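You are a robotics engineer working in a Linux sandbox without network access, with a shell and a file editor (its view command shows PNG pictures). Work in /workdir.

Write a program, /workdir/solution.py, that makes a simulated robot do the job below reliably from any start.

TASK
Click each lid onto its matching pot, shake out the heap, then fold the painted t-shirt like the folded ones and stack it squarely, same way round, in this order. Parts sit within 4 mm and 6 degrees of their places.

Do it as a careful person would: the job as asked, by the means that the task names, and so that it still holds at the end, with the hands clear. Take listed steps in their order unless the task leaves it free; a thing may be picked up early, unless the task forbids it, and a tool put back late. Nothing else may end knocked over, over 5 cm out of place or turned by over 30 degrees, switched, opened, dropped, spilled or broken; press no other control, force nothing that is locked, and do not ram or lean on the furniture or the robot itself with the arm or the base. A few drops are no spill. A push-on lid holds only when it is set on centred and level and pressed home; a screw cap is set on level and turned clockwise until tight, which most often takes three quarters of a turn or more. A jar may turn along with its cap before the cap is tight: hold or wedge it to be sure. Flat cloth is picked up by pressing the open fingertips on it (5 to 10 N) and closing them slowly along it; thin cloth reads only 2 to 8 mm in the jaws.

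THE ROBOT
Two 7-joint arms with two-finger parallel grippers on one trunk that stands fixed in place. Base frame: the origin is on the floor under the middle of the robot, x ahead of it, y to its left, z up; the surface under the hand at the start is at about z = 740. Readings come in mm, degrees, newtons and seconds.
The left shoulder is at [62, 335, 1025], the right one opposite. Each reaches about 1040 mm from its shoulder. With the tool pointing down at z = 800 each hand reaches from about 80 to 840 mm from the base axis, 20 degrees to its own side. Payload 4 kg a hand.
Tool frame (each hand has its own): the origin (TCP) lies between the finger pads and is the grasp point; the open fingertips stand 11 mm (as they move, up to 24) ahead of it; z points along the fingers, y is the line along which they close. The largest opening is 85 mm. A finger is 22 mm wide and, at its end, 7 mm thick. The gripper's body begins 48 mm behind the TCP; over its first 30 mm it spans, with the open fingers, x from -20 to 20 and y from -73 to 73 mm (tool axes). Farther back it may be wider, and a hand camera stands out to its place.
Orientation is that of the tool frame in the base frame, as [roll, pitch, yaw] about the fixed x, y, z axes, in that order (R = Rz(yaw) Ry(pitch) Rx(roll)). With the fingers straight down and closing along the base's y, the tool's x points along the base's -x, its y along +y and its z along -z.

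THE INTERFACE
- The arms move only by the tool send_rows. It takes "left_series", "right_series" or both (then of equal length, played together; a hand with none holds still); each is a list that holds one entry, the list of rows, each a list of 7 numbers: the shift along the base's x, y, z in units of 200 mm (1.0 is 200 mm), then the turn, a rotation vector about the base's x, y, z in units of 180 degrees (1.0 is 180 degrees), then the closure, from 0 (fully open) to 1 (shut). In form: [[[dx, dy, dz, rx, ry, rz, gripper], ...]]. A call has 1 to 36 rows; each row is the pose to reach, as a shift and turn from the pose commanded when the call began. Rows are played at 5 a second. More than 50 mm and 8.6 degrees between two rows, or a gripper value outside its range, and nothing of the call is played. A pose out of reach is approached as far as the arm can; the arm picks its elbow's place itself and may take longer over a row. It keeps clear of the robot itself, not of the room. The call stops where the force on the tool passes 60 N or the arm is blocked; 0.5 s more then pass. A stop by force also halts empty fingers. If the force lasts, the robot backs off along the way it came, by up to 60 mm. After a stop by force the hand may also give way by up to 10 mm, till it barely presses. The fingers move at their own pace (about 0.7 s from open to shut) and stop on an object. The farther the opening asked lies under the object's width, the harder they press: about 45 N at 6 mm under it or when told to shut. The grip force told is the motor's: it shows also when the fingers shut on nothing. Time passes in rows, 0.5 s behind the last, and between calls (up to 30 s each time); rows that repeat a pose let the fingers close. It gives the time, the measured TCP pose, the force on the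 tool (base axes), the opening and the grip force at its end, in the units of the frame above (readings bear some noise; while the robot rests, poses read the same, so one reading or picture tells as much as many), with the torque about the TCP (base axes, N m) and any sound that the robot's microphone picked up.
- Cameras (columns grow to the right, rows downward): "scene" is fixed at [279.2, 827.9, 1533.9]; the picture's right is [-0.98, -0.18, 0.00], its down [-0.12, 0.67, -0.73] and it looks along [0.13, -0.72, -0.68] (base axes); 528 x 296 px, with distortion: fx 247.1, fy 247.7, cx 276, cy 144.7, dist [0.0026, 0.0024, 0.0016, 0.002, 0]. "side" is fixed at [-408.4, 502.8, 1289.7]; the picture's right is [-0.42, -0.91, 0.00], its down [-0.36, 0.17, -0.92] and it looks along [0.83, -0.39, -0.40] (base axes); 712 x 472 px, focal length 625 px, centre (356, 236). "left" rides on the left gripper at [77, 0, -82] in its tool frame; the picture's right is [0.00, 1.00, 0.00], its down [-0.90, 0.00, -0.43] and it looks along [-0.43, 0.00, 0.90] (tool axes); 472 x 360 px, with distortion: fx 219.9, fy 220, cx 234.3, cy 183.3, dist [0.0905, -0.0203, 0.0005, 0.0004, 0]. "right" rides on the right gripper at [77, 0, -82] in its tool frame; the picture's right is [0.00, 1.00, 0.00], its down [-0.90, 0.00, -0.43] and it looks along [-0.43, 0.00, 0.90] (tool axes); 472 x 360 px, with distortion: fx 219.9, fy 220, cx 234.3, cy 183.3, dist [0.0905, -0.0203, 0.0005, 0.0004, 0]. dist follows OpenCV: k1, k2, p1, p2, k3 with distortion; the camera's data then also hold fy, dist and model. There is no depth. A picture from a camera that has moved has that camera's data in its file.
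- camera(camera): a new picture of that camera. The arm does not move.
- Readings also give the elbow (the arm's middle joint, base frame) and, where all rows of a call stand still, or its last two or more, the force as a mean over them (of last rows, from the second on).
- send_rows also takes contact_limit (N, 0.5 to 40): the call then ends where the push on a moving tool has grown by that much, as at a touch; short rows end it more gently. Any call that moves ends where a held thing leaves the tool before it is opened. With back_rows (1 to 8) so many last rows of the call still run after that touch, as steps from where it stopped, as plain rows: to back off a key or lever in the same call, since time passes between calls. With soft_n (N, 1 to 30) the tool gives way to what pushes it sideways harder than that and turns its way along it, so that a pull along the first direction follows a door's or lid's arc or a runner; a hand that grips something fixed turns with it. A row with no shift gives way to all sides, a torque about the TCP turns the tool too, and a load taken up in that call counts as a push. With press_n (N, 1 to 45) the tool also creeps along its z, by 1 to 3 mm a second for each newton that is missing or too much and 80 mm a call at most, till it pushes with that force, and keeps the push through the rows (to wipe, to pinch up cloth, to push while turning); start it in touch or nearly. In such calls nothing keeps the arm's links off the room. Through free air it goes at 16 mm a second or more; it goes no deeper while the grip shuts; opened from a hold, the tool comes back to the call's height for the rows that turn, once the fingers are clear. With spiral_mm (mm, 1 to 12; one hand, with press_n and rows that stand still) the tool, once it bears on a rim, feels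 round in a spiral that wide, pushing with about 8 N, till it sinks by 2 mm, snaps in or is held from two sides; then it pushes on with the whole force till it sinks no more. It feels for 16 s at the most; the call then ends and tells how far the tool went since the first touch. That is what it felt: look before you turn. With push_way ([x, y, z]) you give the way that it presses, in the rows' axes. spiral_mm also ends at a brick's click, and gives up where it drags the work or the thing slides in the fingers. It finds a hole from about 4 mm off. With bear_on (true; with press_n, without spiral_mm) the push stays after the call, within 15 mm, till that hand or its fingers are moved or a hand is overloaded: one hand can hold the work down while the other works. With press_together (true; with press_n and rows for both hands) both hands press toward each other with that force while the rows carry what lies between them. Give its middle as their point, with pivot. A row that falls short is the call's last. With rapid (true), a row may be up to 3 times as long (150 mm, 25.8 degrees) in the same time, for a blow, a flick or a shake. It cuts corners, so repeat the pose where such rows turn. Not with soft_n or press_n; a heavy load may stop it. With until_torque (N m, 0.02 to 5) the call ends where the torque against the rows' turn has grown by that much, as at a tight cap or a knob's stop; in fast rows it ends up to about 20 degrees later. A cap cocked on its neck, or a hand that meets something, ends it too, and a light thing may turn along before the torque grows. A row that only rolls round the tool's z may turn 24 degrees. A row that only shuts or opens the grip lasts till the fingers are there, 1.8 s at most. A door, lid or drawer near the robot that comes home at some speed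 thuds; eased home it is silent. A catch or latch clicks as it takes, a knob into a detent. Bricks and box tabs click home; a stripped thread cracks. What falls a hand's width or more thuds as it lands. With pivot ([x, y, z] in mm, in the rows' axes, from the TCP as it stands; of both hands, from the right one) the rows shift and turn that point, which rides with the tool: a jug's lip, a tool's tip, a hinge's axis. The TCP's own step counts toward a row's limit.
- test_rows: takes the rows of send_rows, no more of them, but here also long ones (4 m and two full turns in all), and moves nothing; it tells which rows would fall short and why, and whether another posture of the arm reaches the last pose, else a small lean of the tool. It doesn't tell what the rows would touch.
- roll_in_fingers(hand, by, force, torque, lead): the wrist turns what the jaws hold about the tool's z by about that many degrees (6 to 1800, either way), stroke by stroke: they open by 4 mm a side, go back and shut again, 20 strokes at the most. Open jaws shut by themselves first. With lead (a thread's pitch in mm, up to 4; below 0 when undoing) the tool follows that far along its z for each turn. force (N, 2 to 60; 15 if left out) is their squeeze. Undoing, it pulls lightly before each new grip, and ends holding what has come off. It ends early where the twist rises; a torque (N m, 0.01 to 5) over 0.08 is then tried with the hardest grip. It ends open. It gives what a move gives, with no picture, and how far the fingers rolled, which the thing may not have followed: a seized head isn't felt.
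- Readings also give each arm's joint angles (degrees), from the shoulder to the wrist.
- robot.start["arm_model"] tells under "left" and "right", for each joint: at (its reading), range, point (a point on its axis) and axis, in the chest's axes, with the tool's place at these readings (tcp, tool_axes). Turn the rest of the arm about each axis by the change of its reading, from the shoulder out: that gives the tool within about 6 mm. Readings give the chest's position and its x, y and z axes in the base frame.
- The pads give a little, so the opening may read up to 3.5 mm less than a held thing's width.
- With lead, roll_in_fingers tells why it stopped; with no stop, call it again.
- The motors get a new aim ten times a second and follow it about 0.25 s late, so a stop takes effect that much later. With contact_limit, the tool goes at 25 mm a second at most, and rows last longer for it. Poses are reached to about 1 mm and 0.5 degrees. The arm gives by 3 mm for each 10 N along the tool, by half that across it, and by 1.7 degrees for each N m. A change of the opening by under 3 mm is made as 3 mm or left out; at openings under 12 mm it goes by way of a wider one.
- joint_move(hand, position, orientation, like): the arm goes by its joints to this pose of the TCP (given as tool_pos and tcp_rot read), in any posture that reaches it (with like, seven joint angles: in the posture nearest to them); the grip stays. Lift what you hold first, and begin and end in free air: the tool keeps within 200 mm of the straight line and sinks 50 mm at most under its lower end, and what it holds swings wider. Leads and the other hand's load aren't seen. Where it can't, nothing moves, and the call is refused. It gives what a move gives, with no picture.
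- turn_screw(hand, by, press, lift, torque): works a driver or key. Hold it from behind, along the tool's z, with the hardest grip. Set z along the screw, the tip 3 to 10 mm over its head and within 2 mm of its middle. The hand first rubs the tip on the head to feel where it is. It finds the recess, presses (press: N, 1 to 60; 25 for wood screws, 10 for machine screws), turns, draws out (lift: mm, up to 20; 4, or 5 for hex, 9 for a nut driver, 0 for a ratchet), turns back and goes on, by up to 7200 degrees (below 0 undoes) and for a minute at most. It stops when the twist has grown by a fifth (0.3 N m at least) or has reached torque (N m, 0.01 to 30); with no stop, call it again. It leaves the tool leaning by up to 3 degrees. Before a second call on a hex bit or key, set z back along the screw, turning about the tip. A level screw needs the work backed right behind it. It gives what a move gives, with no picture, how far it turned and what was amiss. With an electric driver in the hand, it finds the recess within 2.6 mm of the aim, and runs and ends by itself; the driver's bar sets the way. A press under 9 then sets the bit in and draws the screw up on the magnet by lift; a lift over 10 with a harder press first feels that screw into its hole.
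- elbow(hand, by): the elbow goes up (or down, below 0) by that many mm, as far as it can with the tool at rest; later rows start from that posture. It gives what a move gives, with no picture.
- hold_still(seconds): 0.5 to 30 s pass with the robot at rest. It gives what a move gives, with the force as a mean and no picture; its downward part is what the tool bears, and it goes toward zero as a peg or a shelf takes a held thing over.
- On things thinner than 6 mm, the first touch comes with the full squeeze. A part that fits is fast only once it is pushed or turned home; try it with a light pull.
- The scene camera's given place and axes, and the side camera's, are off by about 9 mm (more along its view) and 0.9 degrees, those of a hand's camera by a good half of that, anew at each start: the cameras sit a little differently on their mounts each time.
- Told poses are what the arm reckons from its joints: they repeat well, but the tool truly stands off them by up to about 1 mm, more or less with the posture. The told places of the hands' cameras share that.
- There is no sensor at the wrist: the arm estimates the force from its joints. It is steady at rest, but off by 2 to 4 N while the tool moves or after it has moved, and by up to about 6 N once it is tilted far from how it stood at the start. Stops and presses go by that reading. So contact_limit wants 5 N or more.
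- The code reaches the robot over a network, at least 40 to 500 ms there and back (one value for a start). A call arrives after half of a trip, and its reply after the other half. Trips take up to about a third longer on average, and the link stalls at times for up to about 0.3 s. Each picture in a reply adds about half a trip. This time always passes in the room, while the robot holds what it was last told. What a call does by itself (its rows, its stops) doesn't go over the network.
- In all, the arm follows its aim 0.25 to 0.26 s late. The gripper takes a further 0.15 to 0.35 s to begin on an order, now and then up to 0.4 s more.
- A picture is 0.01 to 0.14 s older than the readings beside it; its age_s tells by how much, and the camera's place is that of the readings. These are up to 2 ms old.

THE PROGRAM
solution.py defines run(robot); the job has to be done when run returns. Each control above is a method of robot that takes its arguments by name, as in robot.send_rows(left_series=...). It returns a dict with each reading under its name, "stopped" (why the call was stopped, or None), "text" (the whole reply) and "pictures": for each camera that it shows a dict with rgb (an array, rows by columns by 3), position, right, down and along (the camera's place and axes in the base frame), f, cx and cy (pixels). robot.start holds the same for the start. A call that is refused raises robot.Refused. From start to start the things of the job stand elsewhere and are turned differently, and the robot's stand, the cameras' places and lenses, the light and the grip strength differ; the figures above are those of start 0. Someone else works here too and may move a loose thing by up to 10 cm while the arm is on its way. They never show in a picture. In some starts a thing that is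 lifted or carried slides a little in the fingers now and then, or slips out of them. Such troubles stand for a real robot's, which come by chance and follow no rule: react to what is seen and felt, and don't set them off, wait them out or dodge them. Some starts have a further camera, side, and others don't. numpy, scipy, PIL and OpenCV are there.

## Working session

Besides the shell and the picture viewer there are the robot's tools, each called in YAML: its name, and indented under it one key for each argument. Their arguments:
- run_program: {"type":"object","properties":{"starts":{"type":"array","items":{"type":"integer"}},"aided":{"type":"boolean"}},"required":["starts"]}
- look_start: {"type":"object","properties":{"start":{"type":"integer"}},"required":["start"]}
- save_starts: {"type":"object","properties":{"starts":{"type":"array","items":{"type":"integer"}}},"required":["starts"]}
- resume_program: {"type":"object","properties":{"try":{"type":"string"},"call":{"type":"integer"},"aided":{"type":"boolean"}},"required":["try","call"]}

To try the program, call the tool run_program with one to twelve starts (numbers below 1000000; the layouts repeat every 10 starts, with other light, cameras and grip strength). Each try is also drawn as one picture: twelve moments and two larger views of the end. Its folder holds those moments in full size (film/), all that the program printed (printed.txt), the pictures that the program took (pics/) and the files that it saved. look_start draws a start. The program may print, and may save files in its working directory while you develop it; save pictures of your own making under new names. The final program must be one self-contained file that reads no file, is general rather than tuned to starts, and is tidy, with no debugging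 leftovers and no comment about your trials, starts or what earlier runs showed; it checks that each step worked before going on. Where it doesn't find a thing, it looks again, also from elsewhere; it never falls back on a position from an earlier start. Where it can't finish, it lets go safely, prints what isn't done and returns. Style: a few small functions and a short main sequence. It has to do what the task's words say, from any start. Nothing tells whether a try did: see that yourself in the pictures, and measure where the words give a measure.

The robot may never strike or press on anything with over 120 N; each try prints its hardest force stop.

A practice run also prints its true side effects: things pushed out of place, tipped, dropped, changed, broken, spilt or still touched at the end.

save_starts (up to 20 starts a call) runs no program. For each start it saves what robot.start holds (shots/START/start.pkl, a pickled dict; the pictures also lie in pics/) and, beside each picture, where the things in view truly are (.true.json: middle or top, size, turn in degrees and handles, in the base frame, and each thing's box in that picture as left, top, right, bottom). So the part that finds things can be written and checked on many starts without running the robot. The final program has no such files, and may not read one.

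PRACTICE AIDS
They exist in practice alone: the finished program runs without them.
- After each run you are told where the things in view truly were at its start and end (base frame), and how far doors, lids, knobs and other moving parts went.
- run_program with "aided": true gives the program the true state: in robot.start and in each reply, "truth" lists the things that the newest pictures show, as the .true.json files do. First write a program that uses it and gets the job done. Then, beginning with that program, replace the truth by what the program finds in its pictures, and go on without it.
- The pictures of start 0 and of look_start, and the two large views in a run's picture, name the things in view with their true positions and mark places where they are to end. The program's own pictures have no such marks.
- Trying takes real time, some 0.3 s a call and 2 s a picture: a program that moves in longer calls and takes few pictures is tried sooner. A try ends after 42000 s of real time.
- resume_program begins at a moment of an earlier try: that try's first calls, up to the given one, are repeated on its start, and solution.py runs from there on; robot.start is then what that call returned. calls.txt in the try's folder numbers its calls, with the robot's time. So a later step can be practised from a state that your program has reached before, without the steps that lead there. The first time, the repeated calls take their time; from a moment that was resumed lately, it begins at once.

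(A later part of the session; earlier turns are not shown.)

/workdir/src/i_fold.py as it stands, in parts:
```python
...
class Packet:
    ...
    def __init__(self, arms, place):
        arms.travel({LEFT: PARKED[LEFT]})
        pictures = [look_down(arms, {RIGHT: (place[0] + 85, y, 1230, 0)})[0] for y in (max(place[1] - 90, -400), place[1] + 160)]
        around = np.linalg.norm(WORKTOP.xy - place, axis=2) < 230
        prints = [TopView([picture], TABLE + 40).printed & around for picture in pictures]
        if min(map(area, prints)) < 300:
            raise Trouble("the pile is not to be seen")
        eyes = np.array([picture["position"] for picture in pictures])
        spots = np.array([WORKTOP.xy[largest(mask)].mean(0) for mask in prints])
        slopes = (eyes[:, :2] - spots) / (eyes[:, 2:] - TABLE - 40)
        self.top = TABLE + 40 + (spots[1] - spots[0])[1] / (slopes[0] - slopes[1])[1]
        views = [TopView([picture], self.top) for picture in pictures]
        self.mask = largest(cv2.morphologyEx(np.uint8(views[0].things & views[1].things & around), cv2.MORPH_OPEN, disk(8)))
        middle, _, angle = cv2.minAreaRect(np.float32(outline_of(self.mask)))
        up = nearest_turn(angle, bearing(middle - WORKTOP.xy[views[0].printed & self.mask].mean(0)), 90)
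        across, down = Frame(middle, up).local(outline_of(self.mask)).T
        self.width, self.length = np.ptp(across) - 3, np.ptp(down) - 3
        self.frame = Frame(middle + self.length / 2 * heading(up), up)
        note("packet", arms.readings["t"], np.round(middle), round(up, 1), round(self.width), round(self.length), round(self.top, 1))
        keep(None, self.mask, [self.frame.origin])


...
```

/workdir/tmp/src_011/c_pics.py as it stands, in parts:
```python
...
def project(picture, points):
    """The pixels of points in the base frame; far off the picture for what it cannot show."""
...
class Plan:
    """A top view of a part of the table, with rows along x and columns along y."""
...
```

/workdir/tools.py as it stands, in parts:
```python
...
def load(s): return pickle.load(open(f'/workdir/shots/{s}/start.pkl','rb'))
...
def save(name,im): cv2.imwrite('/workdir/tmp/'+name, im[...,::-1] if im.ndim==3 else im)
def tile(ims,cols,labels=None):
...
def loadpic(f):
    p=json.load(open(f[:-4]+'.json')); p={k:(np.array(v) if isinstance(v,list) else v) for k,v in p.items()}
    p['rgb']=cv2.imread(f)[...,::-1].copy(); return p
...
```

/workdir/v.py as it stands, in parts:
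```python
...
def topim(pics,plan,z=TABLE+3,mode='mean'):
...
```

```bash
cd /workdir; for s in 31 33; do echo == $s; sed -n '1p;/^bench/,$p' runs/012_start$s/log.txt | grep -v '^elbow\|^raised' | sed 's/np.float64//g;s/np.float32//g' | cut -c1-230; done
```

```text
== 31
variant 5
bench 20 -622.5 [ 449.45531992 -345.70418706]
view 396.7 hem inf None True 31987.5
pinch 419.0 ('right', [691.0, -491.0, 763.0, 73.0, 0.0, 0.0, 36.0], 5.3, 3.1, [-0.1, -0.7, 7.1]) None
shaken 429.0 None [2.8]
laid 435.9 [2.8]
pinch 454.9 ('left', [783.0, 90.0, 764.0, -1.0, 14.0, -0.0, 36.0], 2.9, 2.4, [0.0, 0.4, 6.7]) None
stretch 193.8305252017855 [(247.2), (-208.4)] False [[-0.5, -2.0, 1.2], [0.3, 2.3, -1.3]]
shaken 464.6 None [2.4, 3.1]
laid 469.9 [2.4, 3.1]
view 475.4 hem 2.1 (array([935.,  44.]), 6) True 111700.0
flat? 7.0 [ 843. -112.] -10 357.0 -18
pinch 490.2 ('left', [513.0, 126.0, 763.0, 6.0, 0.0, 0.0, 36.0], 3.0, 3.5, [-0.3, -1.8, 7.8]) ('right', [543.0, -127.0, 763.0, 6.0, 0.0, 0.0, 36.0], 3.3, 3.8, [0.0, 1.4, 6.9]) None
shaken 496.9 None [3.5, 3.8]
laid 503.1 [3.1, 3.5]
smoothed 506.4 ((768.0), 36.4, [-0.9, -1.2, 0.6]) ((766.1), 36.0, [-0.6, -1.4, 1.4])
view 510.6 hem 1.6 (array([776.,  24.]), 0) True 141137.5
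flat? 3.1 [783.  20.] 0 442.0 -1
packet 523.5 [ 448. -346.] 18.4 179 215 769.5
pinch 545.2 ('left', [369.0, -64.0, 765.0, -1.0, 20.0, -0.0, 36.0], 3.0, 3.5, [-0.3, -0.2, 6.5]) ('right', [734.0, -69.0, 763.0, -1.0, 6.0, -0.0, 36.0], 3.5, 3.8, [-0.6, 0.8, 7.4]) None
fold 558.2 [[-11, -9, -7, -2, 0, 0, 0, -3, -3, -3, -4, -4, -4, -4, -4, -2, -3, -3]] 6 449
pinch 578.5 ('left', [365.0, 112.0, 765.0, -1.0, 20.0, -0.0, 36.0], 3.4, 2.8, [-1.2, 0.2, 6.8]) ('right', [726.0, 105.0, 765.0, -1.0, 24.0, -0.0, 36.0], 4.0, 3.8, [1.1, -1.5, 6.8]) None
fold 593.2 [[-1, -2, -2, 0, 0, -1, -1, -2, -2, -2, -5, -6, -6, -7, -5, -10, -10, -8], [3, 2, -1, 1, -1, -2, -5, -5, -3, -3, -4, -4, -5, -3, -3, -3, -4, -2]] -4 439
pinch 604.5 ('left', [563.0, 80.0, 765.0, 90.0, 0.0, -24.0, 36.0], 4.5, 4.5, [-1.5, 0.4, 9.2]) ('right', [563.0, -48.0, 763.0, -90.0, 0.0, -0.0, 36.0], 5.0, 4.5, [-0.6, -0.5, 8.7]) None
lifted [4.5, 3.8]
carried [3.8, 3.8]
== 33
variant 5
bench 18.534779748712367 -622.5 [ 462.30619805 -333.22190098]
view 391.8 hem inf None True 31887.5
pinch 415.2 ('right', [707.0, -571.0, 764.0, 91.0, 0.0, -12.0, 36.0], 4.5, 4.1, [2.4, 1.1, 6.9]) None
shaken 425.1 None [3.5]
laid 431.3 [3.5]
pinch 447.2 ('left', [767.0, 115.0, 764.0, -16.0, 8.0, -2.0, 36.0], 3.8, 3.2, [-2.9, 0.5, 7.0]) None
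stretch 204.16245369802942 [(256.1), (-217.6)] False [[-2.0, -5.2, 0.1], [3.2, 4.3, -1.7]]
shaken 457.1 None [3.5, 4.3]
laid 462.4 [3.2, 4.1]
view 468.0 hem 2.2 (array([933.,  81.]), 11) True 112487.5
flat? 6.7 [849. -67.] -8 350.0 -11
pinch 484.9 ('left', [507.0, 135.0, 763.0, 11.0, 0.0, 0.0, 36.0], 3.6, 3.5, [-1.9, -1.5, 7.2]) ('right', [555.0, -124.0, 763.0, 11.0, 0.0, 0.0, 36.0], 3.3, 4.3, [0.2, 0.7, 6.8]) None
shaken 492.1 None [3.2, 4.1]
laid 498.1 [3.2, 4.1]
smoothed 501.0 ((769.5), 35.7, [-1.5, -0.3, 0.7]) ((771.0), 35.7, [2.7, -0.7, 2.9])
view 506.9 hem 2.8 (array([774.,  21.]), 0) True 141050.0
flat? 3.2 [784.  29.] 0 445.0 1
packet 519.7 [ 462. -334.] -4.8 173 210 778.4
pinch 536.3 ('left', [372.0, -62.0, 765.0, 1.0, 20.0, 0.0, 36.0], 3.8, 4.1, [-1.1, -1.8, 7.7]) ('right', [737.0, -58.0, 763.0, 1.0, 6.0, 0.0, 36.0], 3.3, 4.1, [-0.9, -0.9, 7.0]) None
fold 550.3 [[-12, -11, -9, -6, 2, 0, 0, 0, -2, -2, -4, -4, -7, -6, -6, -8, -10, -10]] 6 449
pinch 566.4 ('left', [363.0, 104.0, 765.0, 1.0, 20.0, 0.0, 36.0], 3.5, 3.2, [-3.2, -0.5, 9.1]) ('right', [724.0, 110.0, 765.0, 1.0, 24.0, 0.0, 36.0], 3.5, 4.3, [1.2, 2.2, 6.7]) None
fold 581.0 [[5, 11, 14, 16, 19, 15, 13, 13, 11, 8, 9, 7, 5, 5, 5, 5, 3, 3], [8, 8, 6, 6, 7, 7, 5, 3, 5, 3, 6, 6, 7, 7, 10, 10, 11, 11]] 1 442
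pinch 597.1 ('left', [562.0, 91.0, 765.0, 92.0, 1.0, -24.0, 36.0], 5.0, 4.1, [-1.0, 0.4, 9.5]) ('right', [565.0, -31.0, 763.0, -88.0, 0.0, -0.0, 36.0], 5.4, 6.4, [0.9, 2.2, 8.8]) None
lifted [3.5, 4.9]
carried [3.5, 4.9]
packet 624.3 [ 464. -340.] 0.0 192 204 808.5
```

View /workdir/runs/012_start33/film.png

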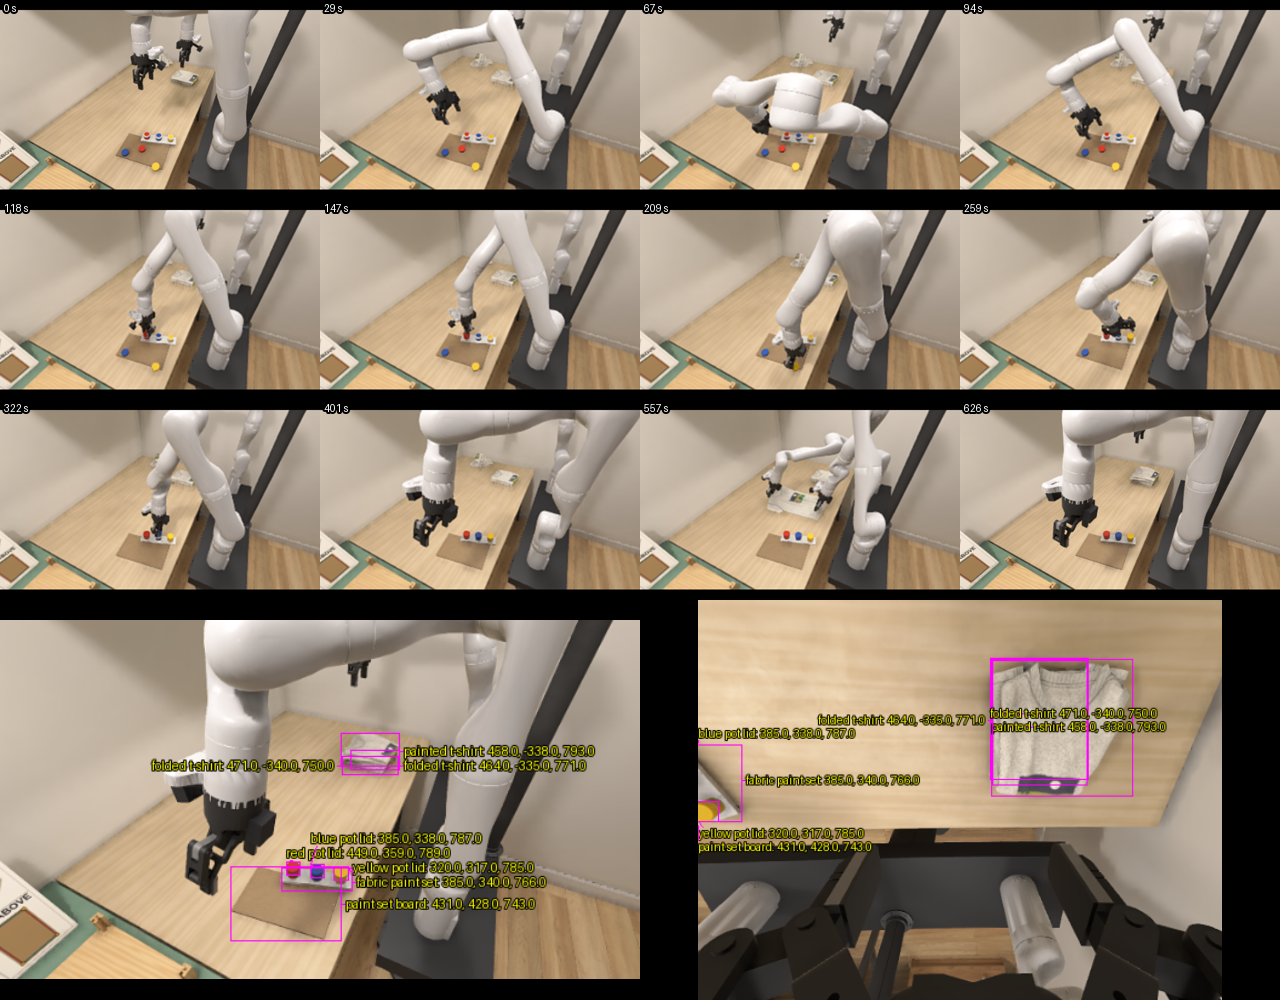

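```bash
cd /workdir; cat > v2.py <<'EOF'
# usage: v2.py RUN starts -> flat, fold1, fold2, final for each start
import sys
from v import *
def lastpics(d,n=2):
    fs=sorted([f for f in glob.glob(d+'/pics/*.png') if 'right' in f or 'left' in f],key=lambda f:int(os.path.basename(f).split('_')[0]))
    return [dict(loadpic(f),gap=85) for f in fs[-n:]]
def enh(im): 
    g=im.astype(np.float32); hi=np.percentile(g[g.sum(2)>0],99); return np.clip((g/hi-0.3)/0.7*255,0,255).astype(np.uint8)
if __name__=='__main__':
  ims=[];lab=[]
  for s in sys.argv[2].split(','):
    d=f'runs/{sys.argv[1]}_start{s}'; V=pickle.load(open(d+'/views.pkl','rb'))
    k=[i for i,v in enumerate(V) if len(v['marks'])==5]
    flat=[i for i in range(k[0]) if len(V[i]['marks'])==1][-2]
    mid=V[flat]['marks'][0][1]
    for i in [flat]+k[:2]:
        w=270 if i==flat else (270 if i==k[0] else 140)
        P=Plan((310,mid-270),(830,mid+270),1.5); im=enh(topim(V[i]['pics'],P,mode='near'))
        for m in V[i]['marks']:
            q=((m-P.low)/P.step).round().astype(int); cv2.circle(im,(int(q[1]),int(q[0])),2,(255,0,0),-1)
        ims.append(im[::-1,::-1]); lab.append(f'{s}:{i}')
    c=pickle.load(open(d+'/cal.pkl','rb'))[1]['pile_place']
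    P=Plan(c-170,c+170,1.0); ims.append(enh(topim(lastpics(d),P,800,mode='near'))[::-1,::-1]); lab.append(s)
  save('a.png',tile(ims,4,lab))
EOF
python v2.py 012 31,32,33,34,39; grep -h variant runs/012_start3[12349]/log.txt
```

```text
variant 5
variant 3
variant 5
variant 1
variant 0
```

View /workdir/tmp/a.png

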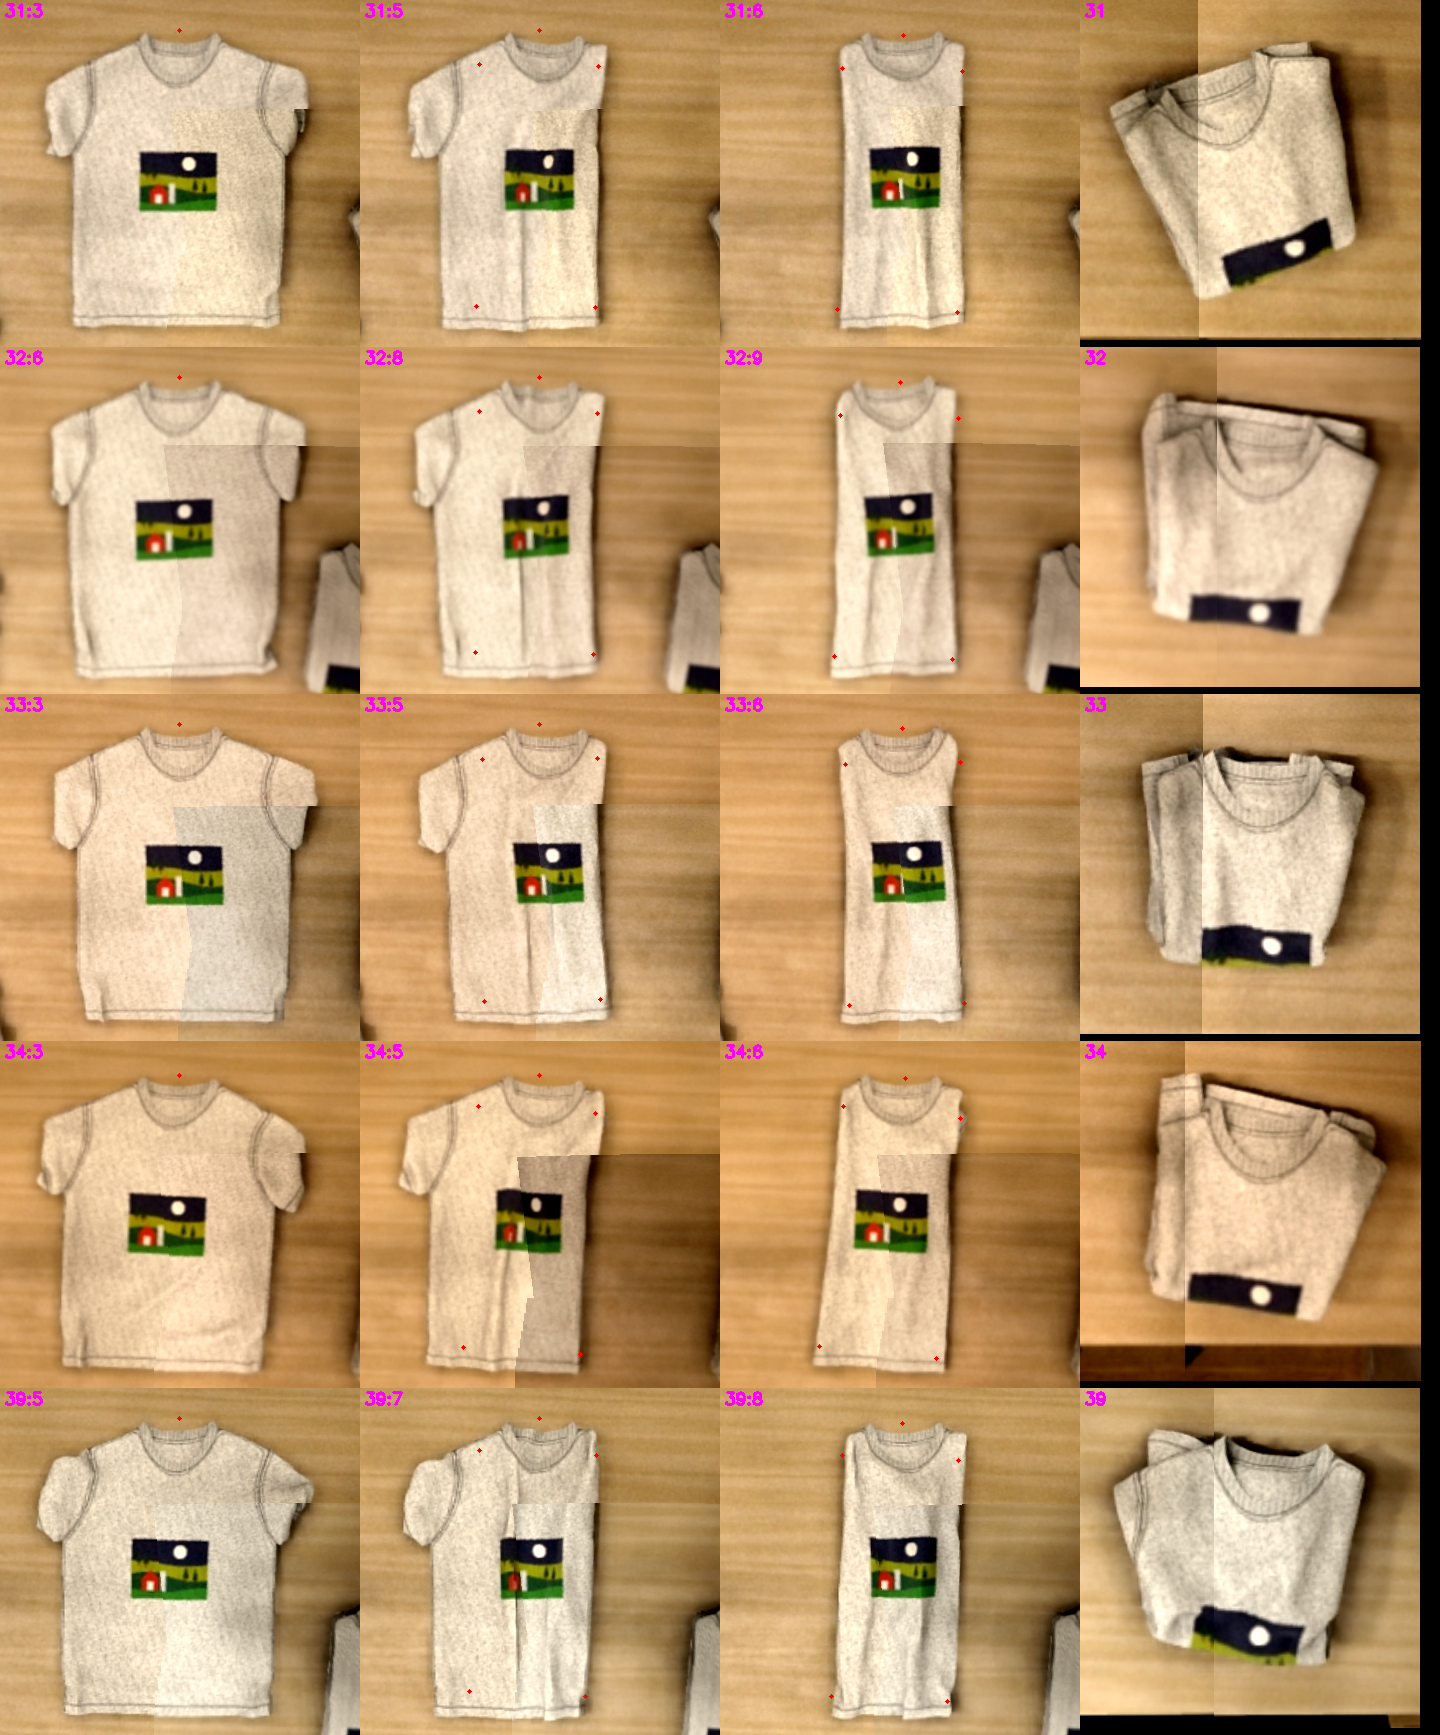

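```bash
cd /workdir; cat > sn.py <<'EOF'
# usage: sn.py rundir from to [cols] [box] : side snapshots cropped
import sys
from tools import *
exec(open('src/a_head.py').read()+open('src/c_pics.py').read())
ims=[];lab=[]
for d in sys.argv[1].split(','):
    d='runs/'+d
    fs=sorted([f for f in glob.glob(d+'/pics/*.png') if 'side' in f or 'scene' in f],key=lambda f:int(os.path.basename(f).split('_')[0]))[2:]
    for f in fs[int(sys.argv[2]):(int(sys.argv[3]) or None)]:
        p=loadpic(f); p.setdefault('dist',[0]*5); p.setdefault('fy',p['f'])
        box=eval(sys.argv[5]) if len(sys.argv)>5 else ((300,850),(-450,280),(740,1080))
        q=project(p,np.array([[x,y,z] for x in box[0] for y in box[1] for z in box[2]])); a=np.maximum(q.min(0),0).astype(int); b=q.max(0).astype(int)
        im=p['rgb'][a[1]:b[1],a[0]:b[0]]; k=1500/int(sys.argv[4])/im.shape[1]; ims.append(cv2.resize(im,None,fx=k,fy=k,interpolation=cv2.INTER_CUBIC)); lab.append(d[-2:]+':'+os.path.basename(f)[:3])
save('a.png',tile(ims,int(sys.argv[4]),lab))
EOF
python sn.py 012_start34 -12 0 3; for s in 32 34 39; do sed -n '1p;/^packet/,$p' runs/012_start$s/log.txt | grep -v '^elbow\|^raised' | sed 's/np.float64//g;s/np.float32//g' | cut -c1-230; done
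```

```text
variant 3
packet 599.9 [ 418. -215.] -9.2 177 213 777.7
pinch 616.1 ('left', [369.0, -11.0, 765.0, -1.0, 20.0, -0.0, 36.0], 3.2, 3.6, [-1.1, -0.8, 6.9]) ('right', [735.0, -17.0, 764.0, -1.0, 10.0, -0.0, 36.0], 4.2, 3.6, [0.0, 0.2, 7.1]) None
fold 629.2 [[-8, -6, -3, 1, 3, 3, 5, 5, 4, 4, 4, 3, 0, 0, 2, -1, -1, -4]] 7 453
pinch 643.8 ('left', [365.0, 168.0, 765.0, -1.0, 20.0, -0.0, 36.0], 3.6, 3.6, [-2.1, -2.4, 7.5]) ('right', [721.0, 159.0, 764.0, -1.0, 34.0, -1.0, 36.0], 5.3, 3.6, [0.7, 1.1, 6.8]) None
fold 657.1 [[5, 7, 7, 8, 8, 7, 7, 6, 3, 3, 0, 0, -1, -4, -4, -5, -5, -8], [6, 5, 10, 9, 7, 4, 3, 3, 4, 4, 4, 6, 5, 5, 4, 4, 6, 8]] -7 446
pinch 673.9 ('left', [568.0, 141.0, 763.0, 90.0, 0.0, -24.0, 50.0], 7.7, 4.4, [-2.0, -1.4, 8.9]) ('right', [568.0, 16.0, 761.0, -90.0, 0.0, -0.0, 50.0], 8.1, 6.4, [0.1, -0.6, 8.5]) None
lifted [4.4, 6.4]
carried [4.4, 6.4]
variant 1
packet 541.3 [ 419. -374.] -8.1 176 214 774.6
pinch 556.9 ('left', [360.0, -78.0, 765.0, -4.0, 20.0, -1.0, 36.0], 2.9, 3.7, [-1.3, 0.3, 5.9]) ('right', [722.0, -100.0, 763.0, -4.0, 2.0, -0.0, 36.0], 3.7, 4.3, [0.6, -0.7, 7.2]) None
fold 570.7 [[-16, -14, -10, -9, 3, 4, 5, 3, 3, 2, 2, 1, 0, 1, 5, 3, 2, 2]] 4 448
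pinch 587.9 ('left', [372.0, 105.0, 765.0, -6.0, 20.0, -2.0, 36.0], 3.0, 3.7, [-0.5, -0.8, 6.7]) ('right', [732.0, 68.0, 765.0, -6.0, 20.0, -2.0, 36.0], 3.3, 3.1, [1.1, -1.0, 7.0]) None
fold 602.6 [[-9, -5, -1, 4, 7, 6, 4, 2, 0, -5, -7, -9, -10, -10, -10, -12, -12, -14], [5, 5, 5, 4, 7, 7, 6, 6, 5, 5, 6, 5, 6, 7, 8, 9, 9, 9]] -5 441
pinch 615.4 ('left', [569.0, 60.0, 765.0, 85.0, -2.0, -24.0, 36.0], 4.1, 4.0, [2.8, -1.0, 8.5]) ('right', [558.0, -64.0, 763.0, -95.0, -0.0, -0.0, 36.0], 5.5, 4.3, [-0.9, -0.5, 9.4]) None
lifted [4.0, 4.3]
carried [4.0, 4.3]
variant 0
packet 533.6 [ 388. -311.] -5.4 174 213 777.4
pinch 550.0 ('left', [367.0, -71.0, 765.0, -2.0, 20.0, -1.0, 36.0], 4.2, 3.6, [-0.3, 0.4, 6.8]) ('right', [730.0, -87.0, 763.0, -2.0, 4.0, -0.0, 36.0], 4.0, 3.6, [0.0, 3.1, 6.9]) None
fold 564.0 [[-3, -4, -5, -6, -2, -3, -3, -4, -5, -4, -4, -5, -5, -5, -5, -3, -2, -2]] 7 454
pinch 579.2 ('left', [368.0, 99.0, 765.0, -3.0, 20.0, -1.0, 36.0], 3.7, 2.9, [-1.5, -0.6, 5.4]) ('right', [729.0, 83.0, 765.0, -3.0, 22.0, -1.0, 36.0], 4.1, 3.9, [0.8, 0.9, 7.5]) None
fold 593.2 [[-9, -10, -9, -9, -5, -6, -7, -8, -9, -10, -11, -9, -10, -11, -9, -10, -11, -9], [-5, -6, -5, -5, -2, -2, -1, -2, 0, -1, 0, 2, 2, 1, 2, 1, 0, -3]] -1 448
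pinch 607.3 ('left', [565.0, 60.0, 765.0, 87.0, -1.0, -24.0, 36.0], 5.8, 4.7, [-3.9, 0.7, 9.8]) ('right', [559.0, -63.0, 763.0, -93.0, -0.0, -0.0, 36.0], 5.9, 5.2, [1.7, 2.0, 8.7]) None
lifted [4.4, 4.7]
carried [4.4, 4.7]
packet 632.4 [ 392. -305.] -5.1 216 212 801.2
```

View /workdir/tmp/a.png

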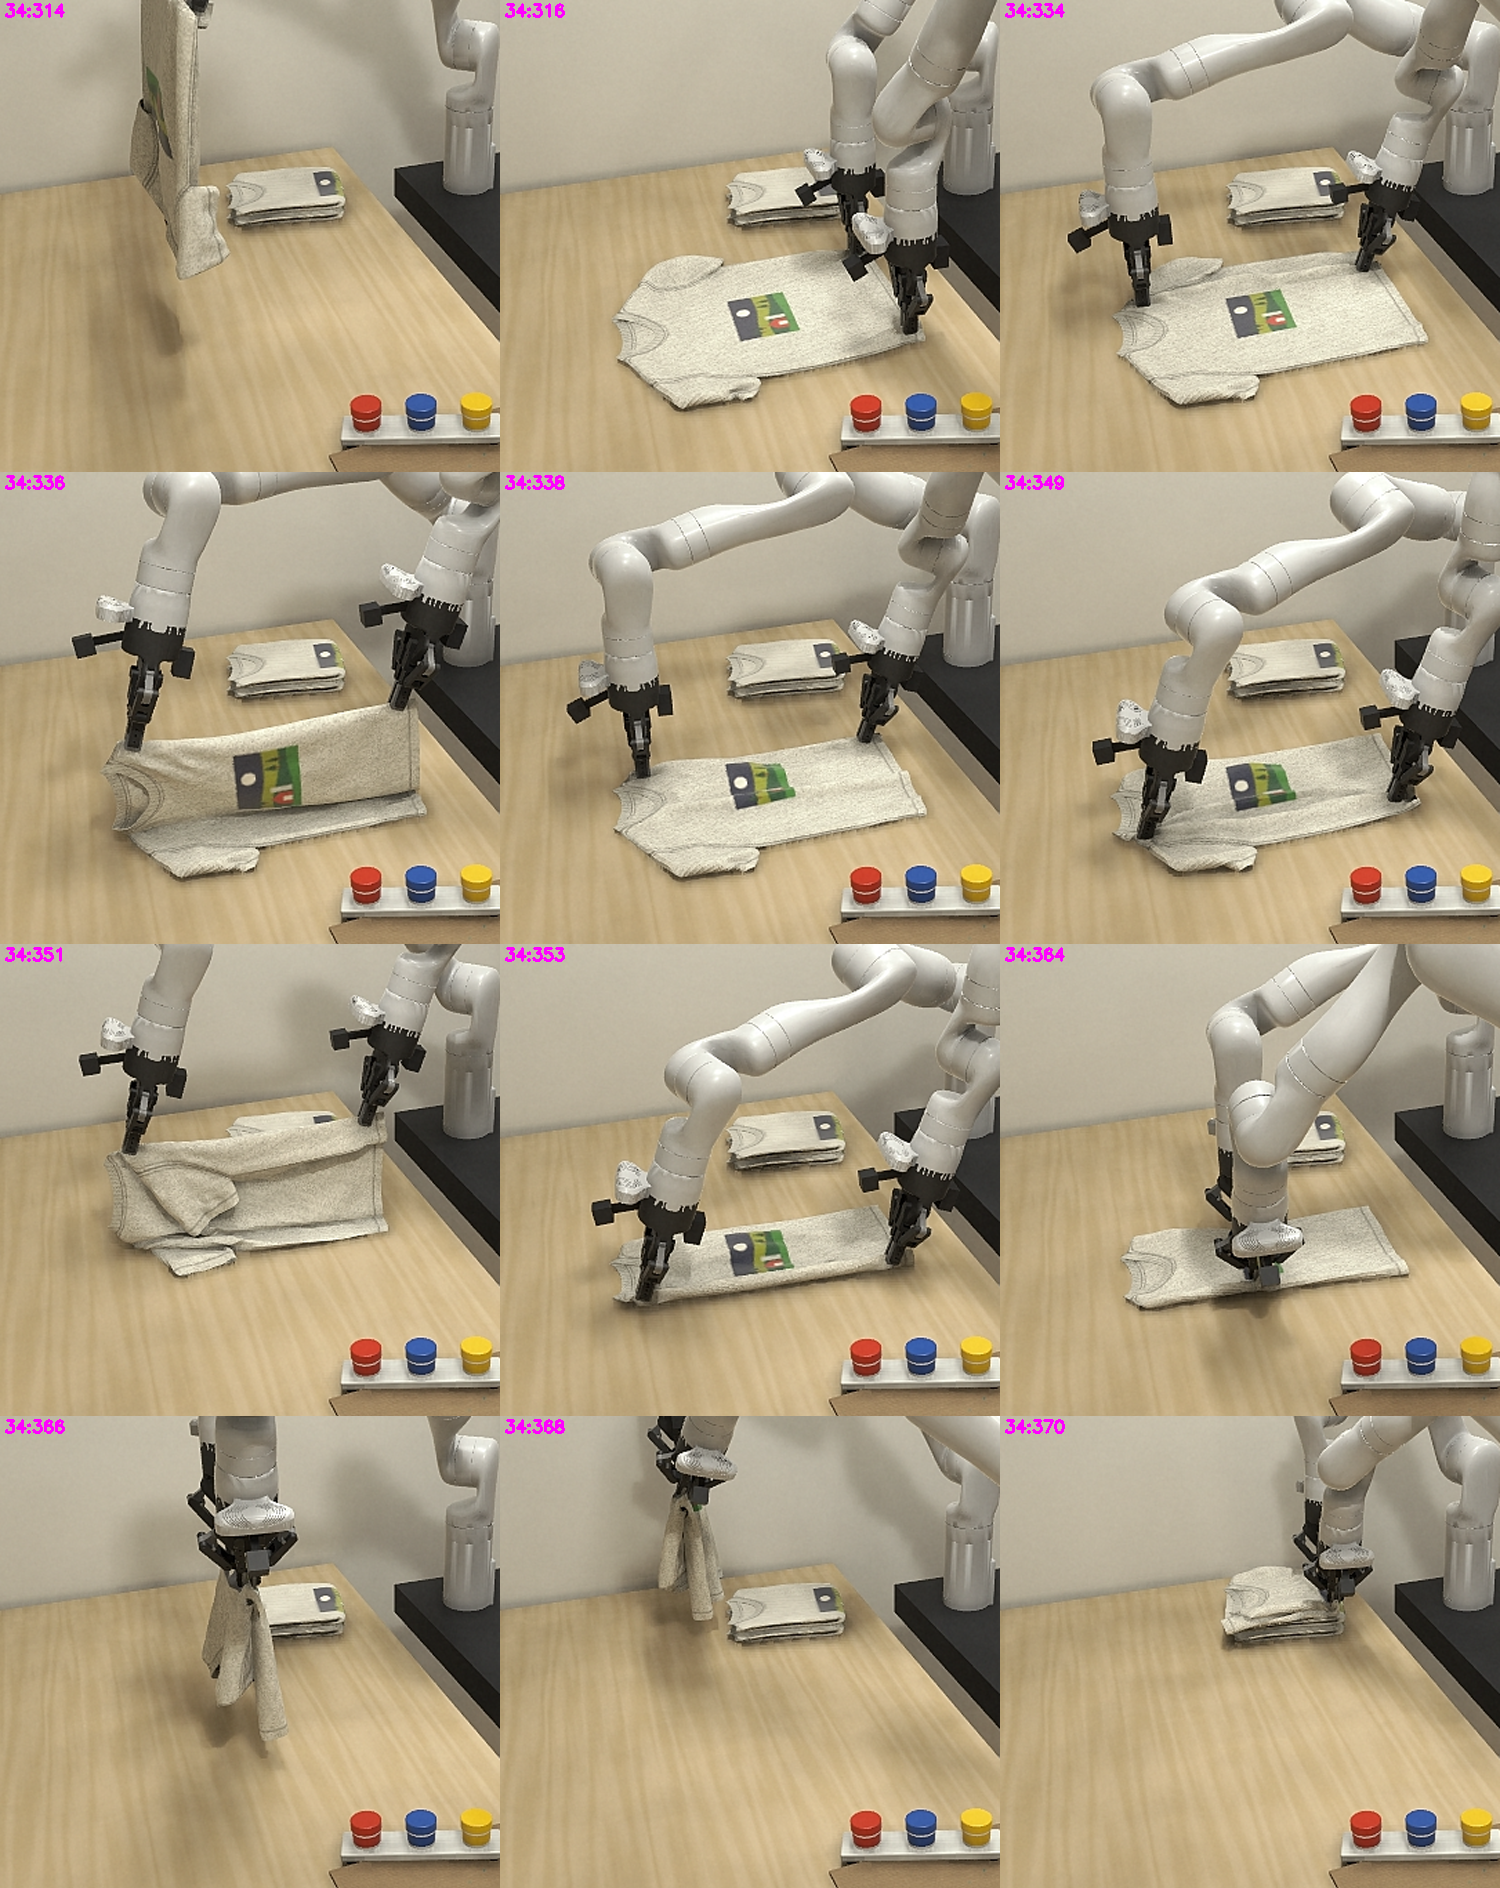

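```bash
cd /workdir; for s in 30 35 36 37 38 32 39; do echo == $s; sed -n '1p;/^bench/,/^packet/p' runs/012_start$s/log.txt | grep -v '^elbow\|^raised\|^laid' | sed 's/np.float64//g;s/np.float32//g;s/\.0,/,/g;s/array//g' | cut -c1-190; done
```

```text
== 30
variant 0
bench 47.5 -577.5 [ 465.05874439 -260.45022422]
view 348.8 hem inf None True 31993.75
pinch 369.2 ('right', [684, -508, 763, 106, -0, 0, 36.0], 5.2, 3.6, [1.1, -1, 7.1]) None
shaken 379.5 None [3.1]
pinch 399.6 ('left', [702, 116, 763, 15, 0, 0, 36.0], 3.5, 3.1, [1.7, -1.2, 7.1]) None
stretch 205.12460237621426 [(287.5), (-192.3)] False [[1, -3.9, 0.5], [0.4, 4.5, 0.8]]
shaken 409.5 None [3.6, 3.1]
view 420.7 hem 8.9 (([974., 119.]), 13) False 92000.0
pinch 436.9 ('right', [790, -170, 764, 32, 8, 5, 36.0], 4.1, 4, [-1.4, 0.4, 6.6]) ('left', [549, 161, 763, 45, 0, 0, 36.0], 3.4, 3.1, [-0.6, 0.2, 7.3]) None
stretch 203.21453565136528 [(270.7), (-177.1)] True [[-0.4, -5.3, 0.8], [0.3, 1.7, 0.7]]
shaken 446.6 None [3.1, 4.0]
view 456.3 hem 2.1 (([946.,  80.]), 6) False 101943.75
short 23.508263631601725 {'left': ([ 781.46198615, -164.50117956,  813.5846247 ,  -15.44401642,
         36.62786223,  -10.11927412,   36.        ])}
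pinch 474.9 ('left', [781, -165, 764, -15, 37, -10, 36.0], 4.1, 3.1, [0.4, -1.5, 7.2]) None
shaken 482.3 None [3.1]
pinch 498.1 ('right', [801, -138, 764, 14, 14, 3, 36.0], 4.9, 0, [1, 0.1, 1.5]) None
== 35
variant 1
bench 16.36997610565348 -625.0 [ 474.10019717 -359.62000358]
view 390.9 hem inf None True 32425.0
pinch 414.6 ('right', [685, -568, 763, 123, -0, 0, 36.0], 5.7, 4.8, [0.8, 0.8, 7.0]) None
shaken 424.9 None [4.4]
pinch 452.6 ('left', [774, 118, 764, -17, 10, -3, 36.0], 3.5, 1.7, [-1, -0.5, 6.9]) None
stretch 205.8700136008156 [(258.0), (-225.4)] False [[-0.5, -0.2, 0.8], [0.4, 1.2, -1.4]]
shaken 464.3 None [0, 4.4]
== 36
variant 3
bench 20 -625.0 [ 465.24964526 -314.72862717]
view 348.4 hem inf None True 31937.5
pinch 371.3 ('right', [644, -472, 763, -100, -0, -0, 36.0], 4.6, 3.5, [0.7, -0.1, 8.1]) None
shaken 380.9 None [3.2]
pinch 402.5 ('left', [795, 108, 764, -12, 14, -3, 36.0], 5.1, 3.5, [-2.4, -1.4, 6.9]) None
stretch 201.42242303179654 [(252.9), (-211.9)] True [[0.3, -0.6, -1.3], [-0.4, 3.2, -0.5]]
shaken 413.0 None [3.5, 3.2]
view 423.1 hem 8.5 (([944.,  54.]), 9) False 104831.25
pinch 441.1 ('left', [799, 211, 764, -22, 9, -4, 36.0], 4.7, 3.5, [-3, -0.8, 7.0]) ('right', [657, -188, 763, -26, 0, -0, 36.0], 3.1, 4.1, [0.7, 0.6, 7.2]) None
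stretch 211.54541474586492 [(259.3), (-218.1)] True [[-1.8, -2.8, -0.5], [-1.2, 2.3, -1.5]]
shaken 451.2 None [2, 4.1]
view 461.7 hem 8.7 (([1006.,  111.]), 30) False 77662.5
pinch 476.6 ('left', [772, 222, 763, 24, 5, 2, 36.0], 4.8, 4.1, [-1.6, -0.5, 7.3]) ('right', [671, -131, 763, -59, 0, -0, 36.0], 3.2, 3.5, [0.7, 0.7, 7.1]) None
stretch 182.33908659418034 [(224.6), (-183.7)] True [[-1.6, -0.6, -2.6], [0.1, 1.8, -2.0]]
shaken 486.0 None [3.2, 3.5]
view 497.5 hem 3.1 (([ 818., -229.]), -64) False 110068.75
pinch 513.7 ('left', [564, -190, 763, -71, 2, -6, 36.0], 4, 4.1, [-1.4, 1.3, 7.5]) None
shaken 523.2 None [3.5]
pinch 540.3 ('right', [700, -121, 763, -5, 0, -0, 36.0], 5.9, 4.3, [-0.8, 1.6, 7.9]) None
stretch 205.89693416853007 [(240.9), (-202.2)] True [[-0.9, -1.6, -1.5], [-1, 1.3, 0.0]]
shaken 549.9 None [4.1, 4.3]
view 560.0 hem inf None False 69893.75
short 13.966436601938518 {'left': ([762.80481072, 213.60934861, 813.12099583,  23.12538215,
         3.6785904 ,   1.57097824,  36.        ]), 'right': ([668.33037362, -90.32165506, 812.8977477 , -50.48835774,
         0.        ,  -0.        ,  36.        ])}
pinch 575.7 ('left', [763, 214, 763, 23, 4, 2, 36.0], 4.4, 4.3, [0, -1.6, 7.0]) ('right', [668, -90, 763, -50, 0, -0, 36.0], 4.9, 4.3, [1.2, 0.6, 7.0]) None
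stretch 157.53998698743123 [(196.7), (-158.4)] True [[-1.7, -0.6, -0.4], [-0.1, 2.7, -1.9]]
shaken 585.0 None [4.3, 2.9]
view 595.0 hem 9.1 (([ 925., -100.]), -20) False 104806.25
pinch 610.4 ('left', [661, 179, 763, 18, 0, 0, 36.0], 4.1, 4.1, [-2.8, 0, 7.0]) ('right', [505, -66, 763, -58, 0, -0, 36.0], 3.4, 3.5, [0.1, -0.3, 7.5]) None
stretch 143.51511244464814 [(179.4), (-139.6)] True [[-1.5, -1, -2.5], [0.3, 0.3, -1.6]]
shaken 620.4 None [3.2, 3.2]
view 629.7 hem 8.1 (([362.,  44.]), -178) False 109893.75
pinch 644.7 ('left', [699, 211, 763, 8, 0, 0, 36.0], 3.8, 4.1, [-3.3, 1.8, 7.1]) ('right', [533, -139, 763, -17, 0, -0, 36.0], 3.1, 4.1, [0.4, 1.4, 7.0]) None
stretch 193.0888008145475 [(242.8), (-203.3)] True [[-0.5, -2.6, -1.8], [1, 1.5, -1.2]]
shaken 654.8 None [4.1, 4.1]
view 665.5 hem 10.0 (([1010.,  -97.]), -22) False 74037.5
pinch 680.4 ('right', [799, -193, 764, 22, 9, 4, 36.0], 3.4, 2.9, [-0.3, 2.6, 7.0]) ('left', [669, 136, 763, 44, 0, 0, 36.0], 3.6, 3.5, [0.3, 0.7, 7.5]) None
stretch 175.40677010879597 [(211.5), (-172.8)] True [[-3.1, -1.4, -2.0], [1.3, 2.3, -1.3]]
shaken 689.5 None [3.5, 2.9]
== 37
variant 5
bench 2.1180690788814047 -667.5 [ 384.05348879 -366.46804913]
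view 350.2 hem inf None False 18168.75
pinch 364.8 ('left', [358, 222, 763, 72, 0, 0, 36.0], 0.9, 0, [-2.2, 0.5, 6.0]) None
== 38
variant 6
bench 90.0 -492.5 [ 491.55513207 -206.15892572]
view 336.7 hem inf None False 16312.5
pinch 360.3 ('right', [687, -323, 763, -92, -0, -0, 36.0], 5.5, 3.5, [0.8, -0.4, 6.9]) None
shaken 369.6 None [3.2]
pinch 392.6 ('left', [707, 122, 763, 20, 0, 0, 36.0], 4, 3.5, [-0.9, 0.2, 7.0]) None
stretch 207.3969683963582 [(313.9), (-132.7)] True [[0.3, -0.3, -0.5], [0.1, 1.6, 2.7]]
shaken 402.3 None [3.2, 3.2]
view 414.2 hem 10.2 (([940., 158.]), 13) False 102925.0
pinch 430.4 ('left', [778, 297, 763, -26, 4, -2, 36.0], 7.3, 5.1, [-0.2, -2.2, 7.0]) ('right', [660, -96, 763, -27, 0, -0, 36.0], 3.6, 3.5, [-0.5, 1.7, 6.9]) None
stretch 204.11979938261746 [(313.8), (-132.4)] True [[-0.8, -2.1, 0.2], [-1, 2.6, 1.3]]
shaken 441.0 None [4.8, 3.5]
view 451.8 hem 8.2 (([393.,   9.]), 180) False 74493.75
pinch 467.5 ('left', [775, 293, 763, 1, 4, 0, 36.0], 7.3, 3.5, [-1.4, -3, 7.0]) ('right', [671, -58, 763, -51, 0, -0, 36.0], 3.5, 3.2, [-0.1, -0.7, 6.9]) None
stretch 181.8833967133889 [(291.3), (-108.9)] True [[-0.5, -2.8, 0.0], [0.3, 2.1, 1.1]]
shaken 477.1 None [3.2, 3.2]
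view 487.4 hem inf None True 68456.25
pinch 503.0 ('left', [772, 280, 763, 27, 4, 2, 36.0], 5.8, 3.5, [0, -0.7, 6.5]) ('right', [614, -80, 763, -24, 0, -0, 36.0], 3.4, 4.5, [0.7, 1.2, 6.4]) None
stretch 196.49883587441428 [(296.5), (-115.6)] True [[-0.9, -1.4, -0.2], [0.5, 0.1, 1.6]]
shaken 512.6 None [3.5, 4.0]
view 523.5 hem 8.9 (([994., 202.]), 22) False 74493.75
short 12.841388279213957 {'left': ([825.93788388, 286.12483401, 814.55820511, -40.91497069,
        13.60228262, -11.78888916,  36.        ]), 'right': ([662.58549813, -34.51219251, 812.8977477 , -40.64080154,
         0.        ,  -0.        ,  36.        ])}
pinch 541.7 ('left', [826, 286, 765, -41, 14, -12, 36.0], 5.3, 3.5, [-0.8, -0.4, 6.7]) ('right', [663, -35, 763, -41, 0, -0, 36.0], 3.6, 3.5, [0.9, 2.1, 6.8]) None
stretch 179.12060183016357 [(294.8), (-114.1)] True [[-0.3, -2.1, 1.2], [0, 1.5, 2.5]]
shaken 552.6 None [3.2, 3.2]
view 563.4 hem inf None False 55643.75
pinch 579.6 ('left', [781, 274, 763, -27, 5, -3, 36.0], 6.7, 4.8, [0.4, -1.4, 7.2]) ('right', [679, -86, 763, -53, 0, -0, 36.0], 7.3, 4.8, [-1.8, -0.1, 7.1]) None
stretch 187.0847802468175 [(294.4), (-112.5)] True [[-0.9, -3.4, 0.7], [-0.4, 1.6, 0.5]]
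shaken 589.2 None [4.5, 4.5]
view 600.1 hem inf None False 51993.75
pinch 619.8 ('left', [767, 278, 763, 6, 2, 0, 36.0], 6.4, 2.9, [-1.8, 0.3, 7.0]) ('right', [702, 25, 764, -31, 14, -8, 36.0], 4.5, 1.9, [-1.6, 2.3, 7.4]) None
stretch 128.5255811113103 [(253.5), (-74.9)] False [[0.3, -3.1, 1.6], [-0.3, 4.4, 1.9]]
shaken 629.6 None [2.9, 1.9]
view 642.0 hem 6.3 (([372., 102.]), 175) True 103506.25
pinch 659.0 ('left', [649, 208, 763, -8, 0, -0, 36.0], 5.5, 4, [-1.1, -0.9, 6.7]) ('right', [443, 62, 763, -70, 0, -0, 36.0], 3.3, 4, [-1.6, -0.1, 6.8]) None
stretch 125.51794692393594 [(227.5), (-47.2)] True [[-1.7, -2.8, -0.3], [0, 2.8, 1.2]]
shaken 669.1 None [3.5, 3.5]
== 32
variant 3
bench 77.5 -577.5 [ 419.27360667 -215.8728257 ]
view 373.8 hem inf None True 30893.75
pinch 395.5 ('right', [631, -488, 763, 104, -0, 0, 36.0], 5.8, 3.6, [2.1, 0.1, 7.7]) None
shaken 406.9 None [3.2]
pinch 428.2 ('left', [672, 107, 763, 20, 0, 0, 36.0], 3, 2.9, [0, -3.5, 6.9]) None
stretch 201.06843362397785 [(312.4), (-159.9)] False [[0.5, -6.3, -0.1], [1.6, 3.1, 0.2]]
shaken 438.7 None [2.9, 3.2]
view 449.1 hem 9.9 (([968., 121.]), 12) False 91556.25
pinch 466.2 ('left', [793, 265, 764, -15, 8, -2, 36.0], 5.6, 3.2, [0.7, -3.7, 7.0]) ('right', [635, -97, 763, -40, 0, -0, 36.0], 4.5, 3.2, [-1.1, 0, 6.7]) None
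stretch 196.62966459819845 [(292.9), (-137.0)] True [[-2.7, -1.3, 1.4], [-0.3, -0.4, 0.7]]
shaken 477.0 None [3.2, 2.9]
view 486.3 hem inf None False 63525.0
pinch 501.4 ('left', [784, 276, 763, -19, 6, -2, 36.0], 5, 4, [-1.9, -2.1, 6.9]) ('right', [664, -113, 763, -37, 0, -0, 36.0], 4.4, 3.6, [1.7, -0.2, 6.9]) None
stretch 203.52039824056948 [(306.9), (-153.1)] True [[-0.1, -6.8, 0.0], [0.8, 4.2, 0.7]]
shaken 511.9 None [4, 4.0]
view 522.2 hem inf None False 57106.25
pinch 536.8 ('right', [776, -118, 764, -28, 12, -7, 36.0], 5.2, 3.2, [0, 0.8, 7.3]) ('left', [663, 116, 763, 29, 0, 0, 36.0], 3.1, 4.4, [-0.4, -2.3, 6.9]) None
stretch 129.06938056719727 [(230.3), (-77.4)] True [[0.6, -1.3, -1.2], [1.2, -0.8, 0.9]]
shaken 546.4 None [4.4, 2.3]
view 555.9 hem 3.6 (([907.,  42.]), -17) True 101018.75
flat? 8.1 [490. 226.] 153 58.0 91
pinch 569.7 ('left', [562, 280, 763, -17, 0, -0, 36.0], 2.9, 3.2, [0.4, -3.2, 6.7]) ('right', [482, 37, 763, -17, 0, -0, 36.0], 4.4, 4, [1.7, 1.5, 6.8]) None
shaken 577.0 None [3.2, 3.6]
view 588.3 hem 2.6 (([769.,  91.]), 2) True 141175.0
flat? 3.3 [784.  70.] 0 450.0 -1
packet 599.9 [ 418. -215.] -9.2 177 213 777.7
== 39
variant 0
bench 20 -667.5 [ 389.36423371 -310.69215059]
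view 368.5 hem inf None True 32068.75
pinch 384.5 ('right', [733, -424, 763, -39, 0, -0, 36.0], 5.6, 4.7, [-1.6, 3, 6.3]) None
shaken 393.0 None [4.4]
pinch 413.0 ('left', [750, 54, 764, 5, 10, 1, 36.0], 5.2, 2.9, [-1.9, -0.7, 7.8]) None
stretch 172.84354919984722 [(218.6), (-180.6)] True [[-0.8, -3.1, 0.5], [0.6, 6.2, -0.4]]
shaken 423.0 None [2.9, 4.4]
view 432.4 hem 2.6 (([926.,  13.]), 7) False 112268.75
short 25.932753509534496 {'left': ([ 752.92620438, -167.39836711,  813.81473429,   -7.65651796,
         35.6790455 ,   -4.79642706,   36.        ])}
pinch 446.6 ('left', [753, -167, 764, -8, 36, -5, 36.0], 5.9, 3.6, [-1.3, 0.5, 6.7]) None
shaken 455.5 None [3.6]
short 10.195141504762542 {'right': ([760.39652968, -43.02861315, 814.26858219,  34.83229976,
         9.84992815,   6.85411667,  36.        ])}
pinch 472.8 ('right', [760, -43, 764, 35, 10, 7, 36.0], 4.2, 4.7, [-1.1, 2.1, 6.9]) None
stretch 168.50054154215644 [(200.2), (-161.5)] True [[-1.7, -3.8, 1.2], [1.9, 4.5, -0.1]]
shaken 482.1 None [3.6, 4.7]
view 492.2 hem 2.6 (([946.,  10.]), -7) True 103850.0
flat? 7.2 [ 831. -106.] -8 359.0 -28
pinch 505.5 ('left', [555, 190, 763, -7, 0, -0, 36.0], 4, 4.4, [-1.4, -0.5, 7.4]) ('right', [526, -71, 763, -7, 0, -0, 36.0], 3.8, 3.9, [0.4, 5.3, 6.7]) None
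shaken 512.2 None [3.9, 3.1]
view 523.4 hem 2.0 (([772.,  13.]), 0) True 143031.25
flat? 2.9 [784.  -2.] 0 447.0 -2
packet 533.6 [ 388. -311.] -5.4 174 213 777.4
```

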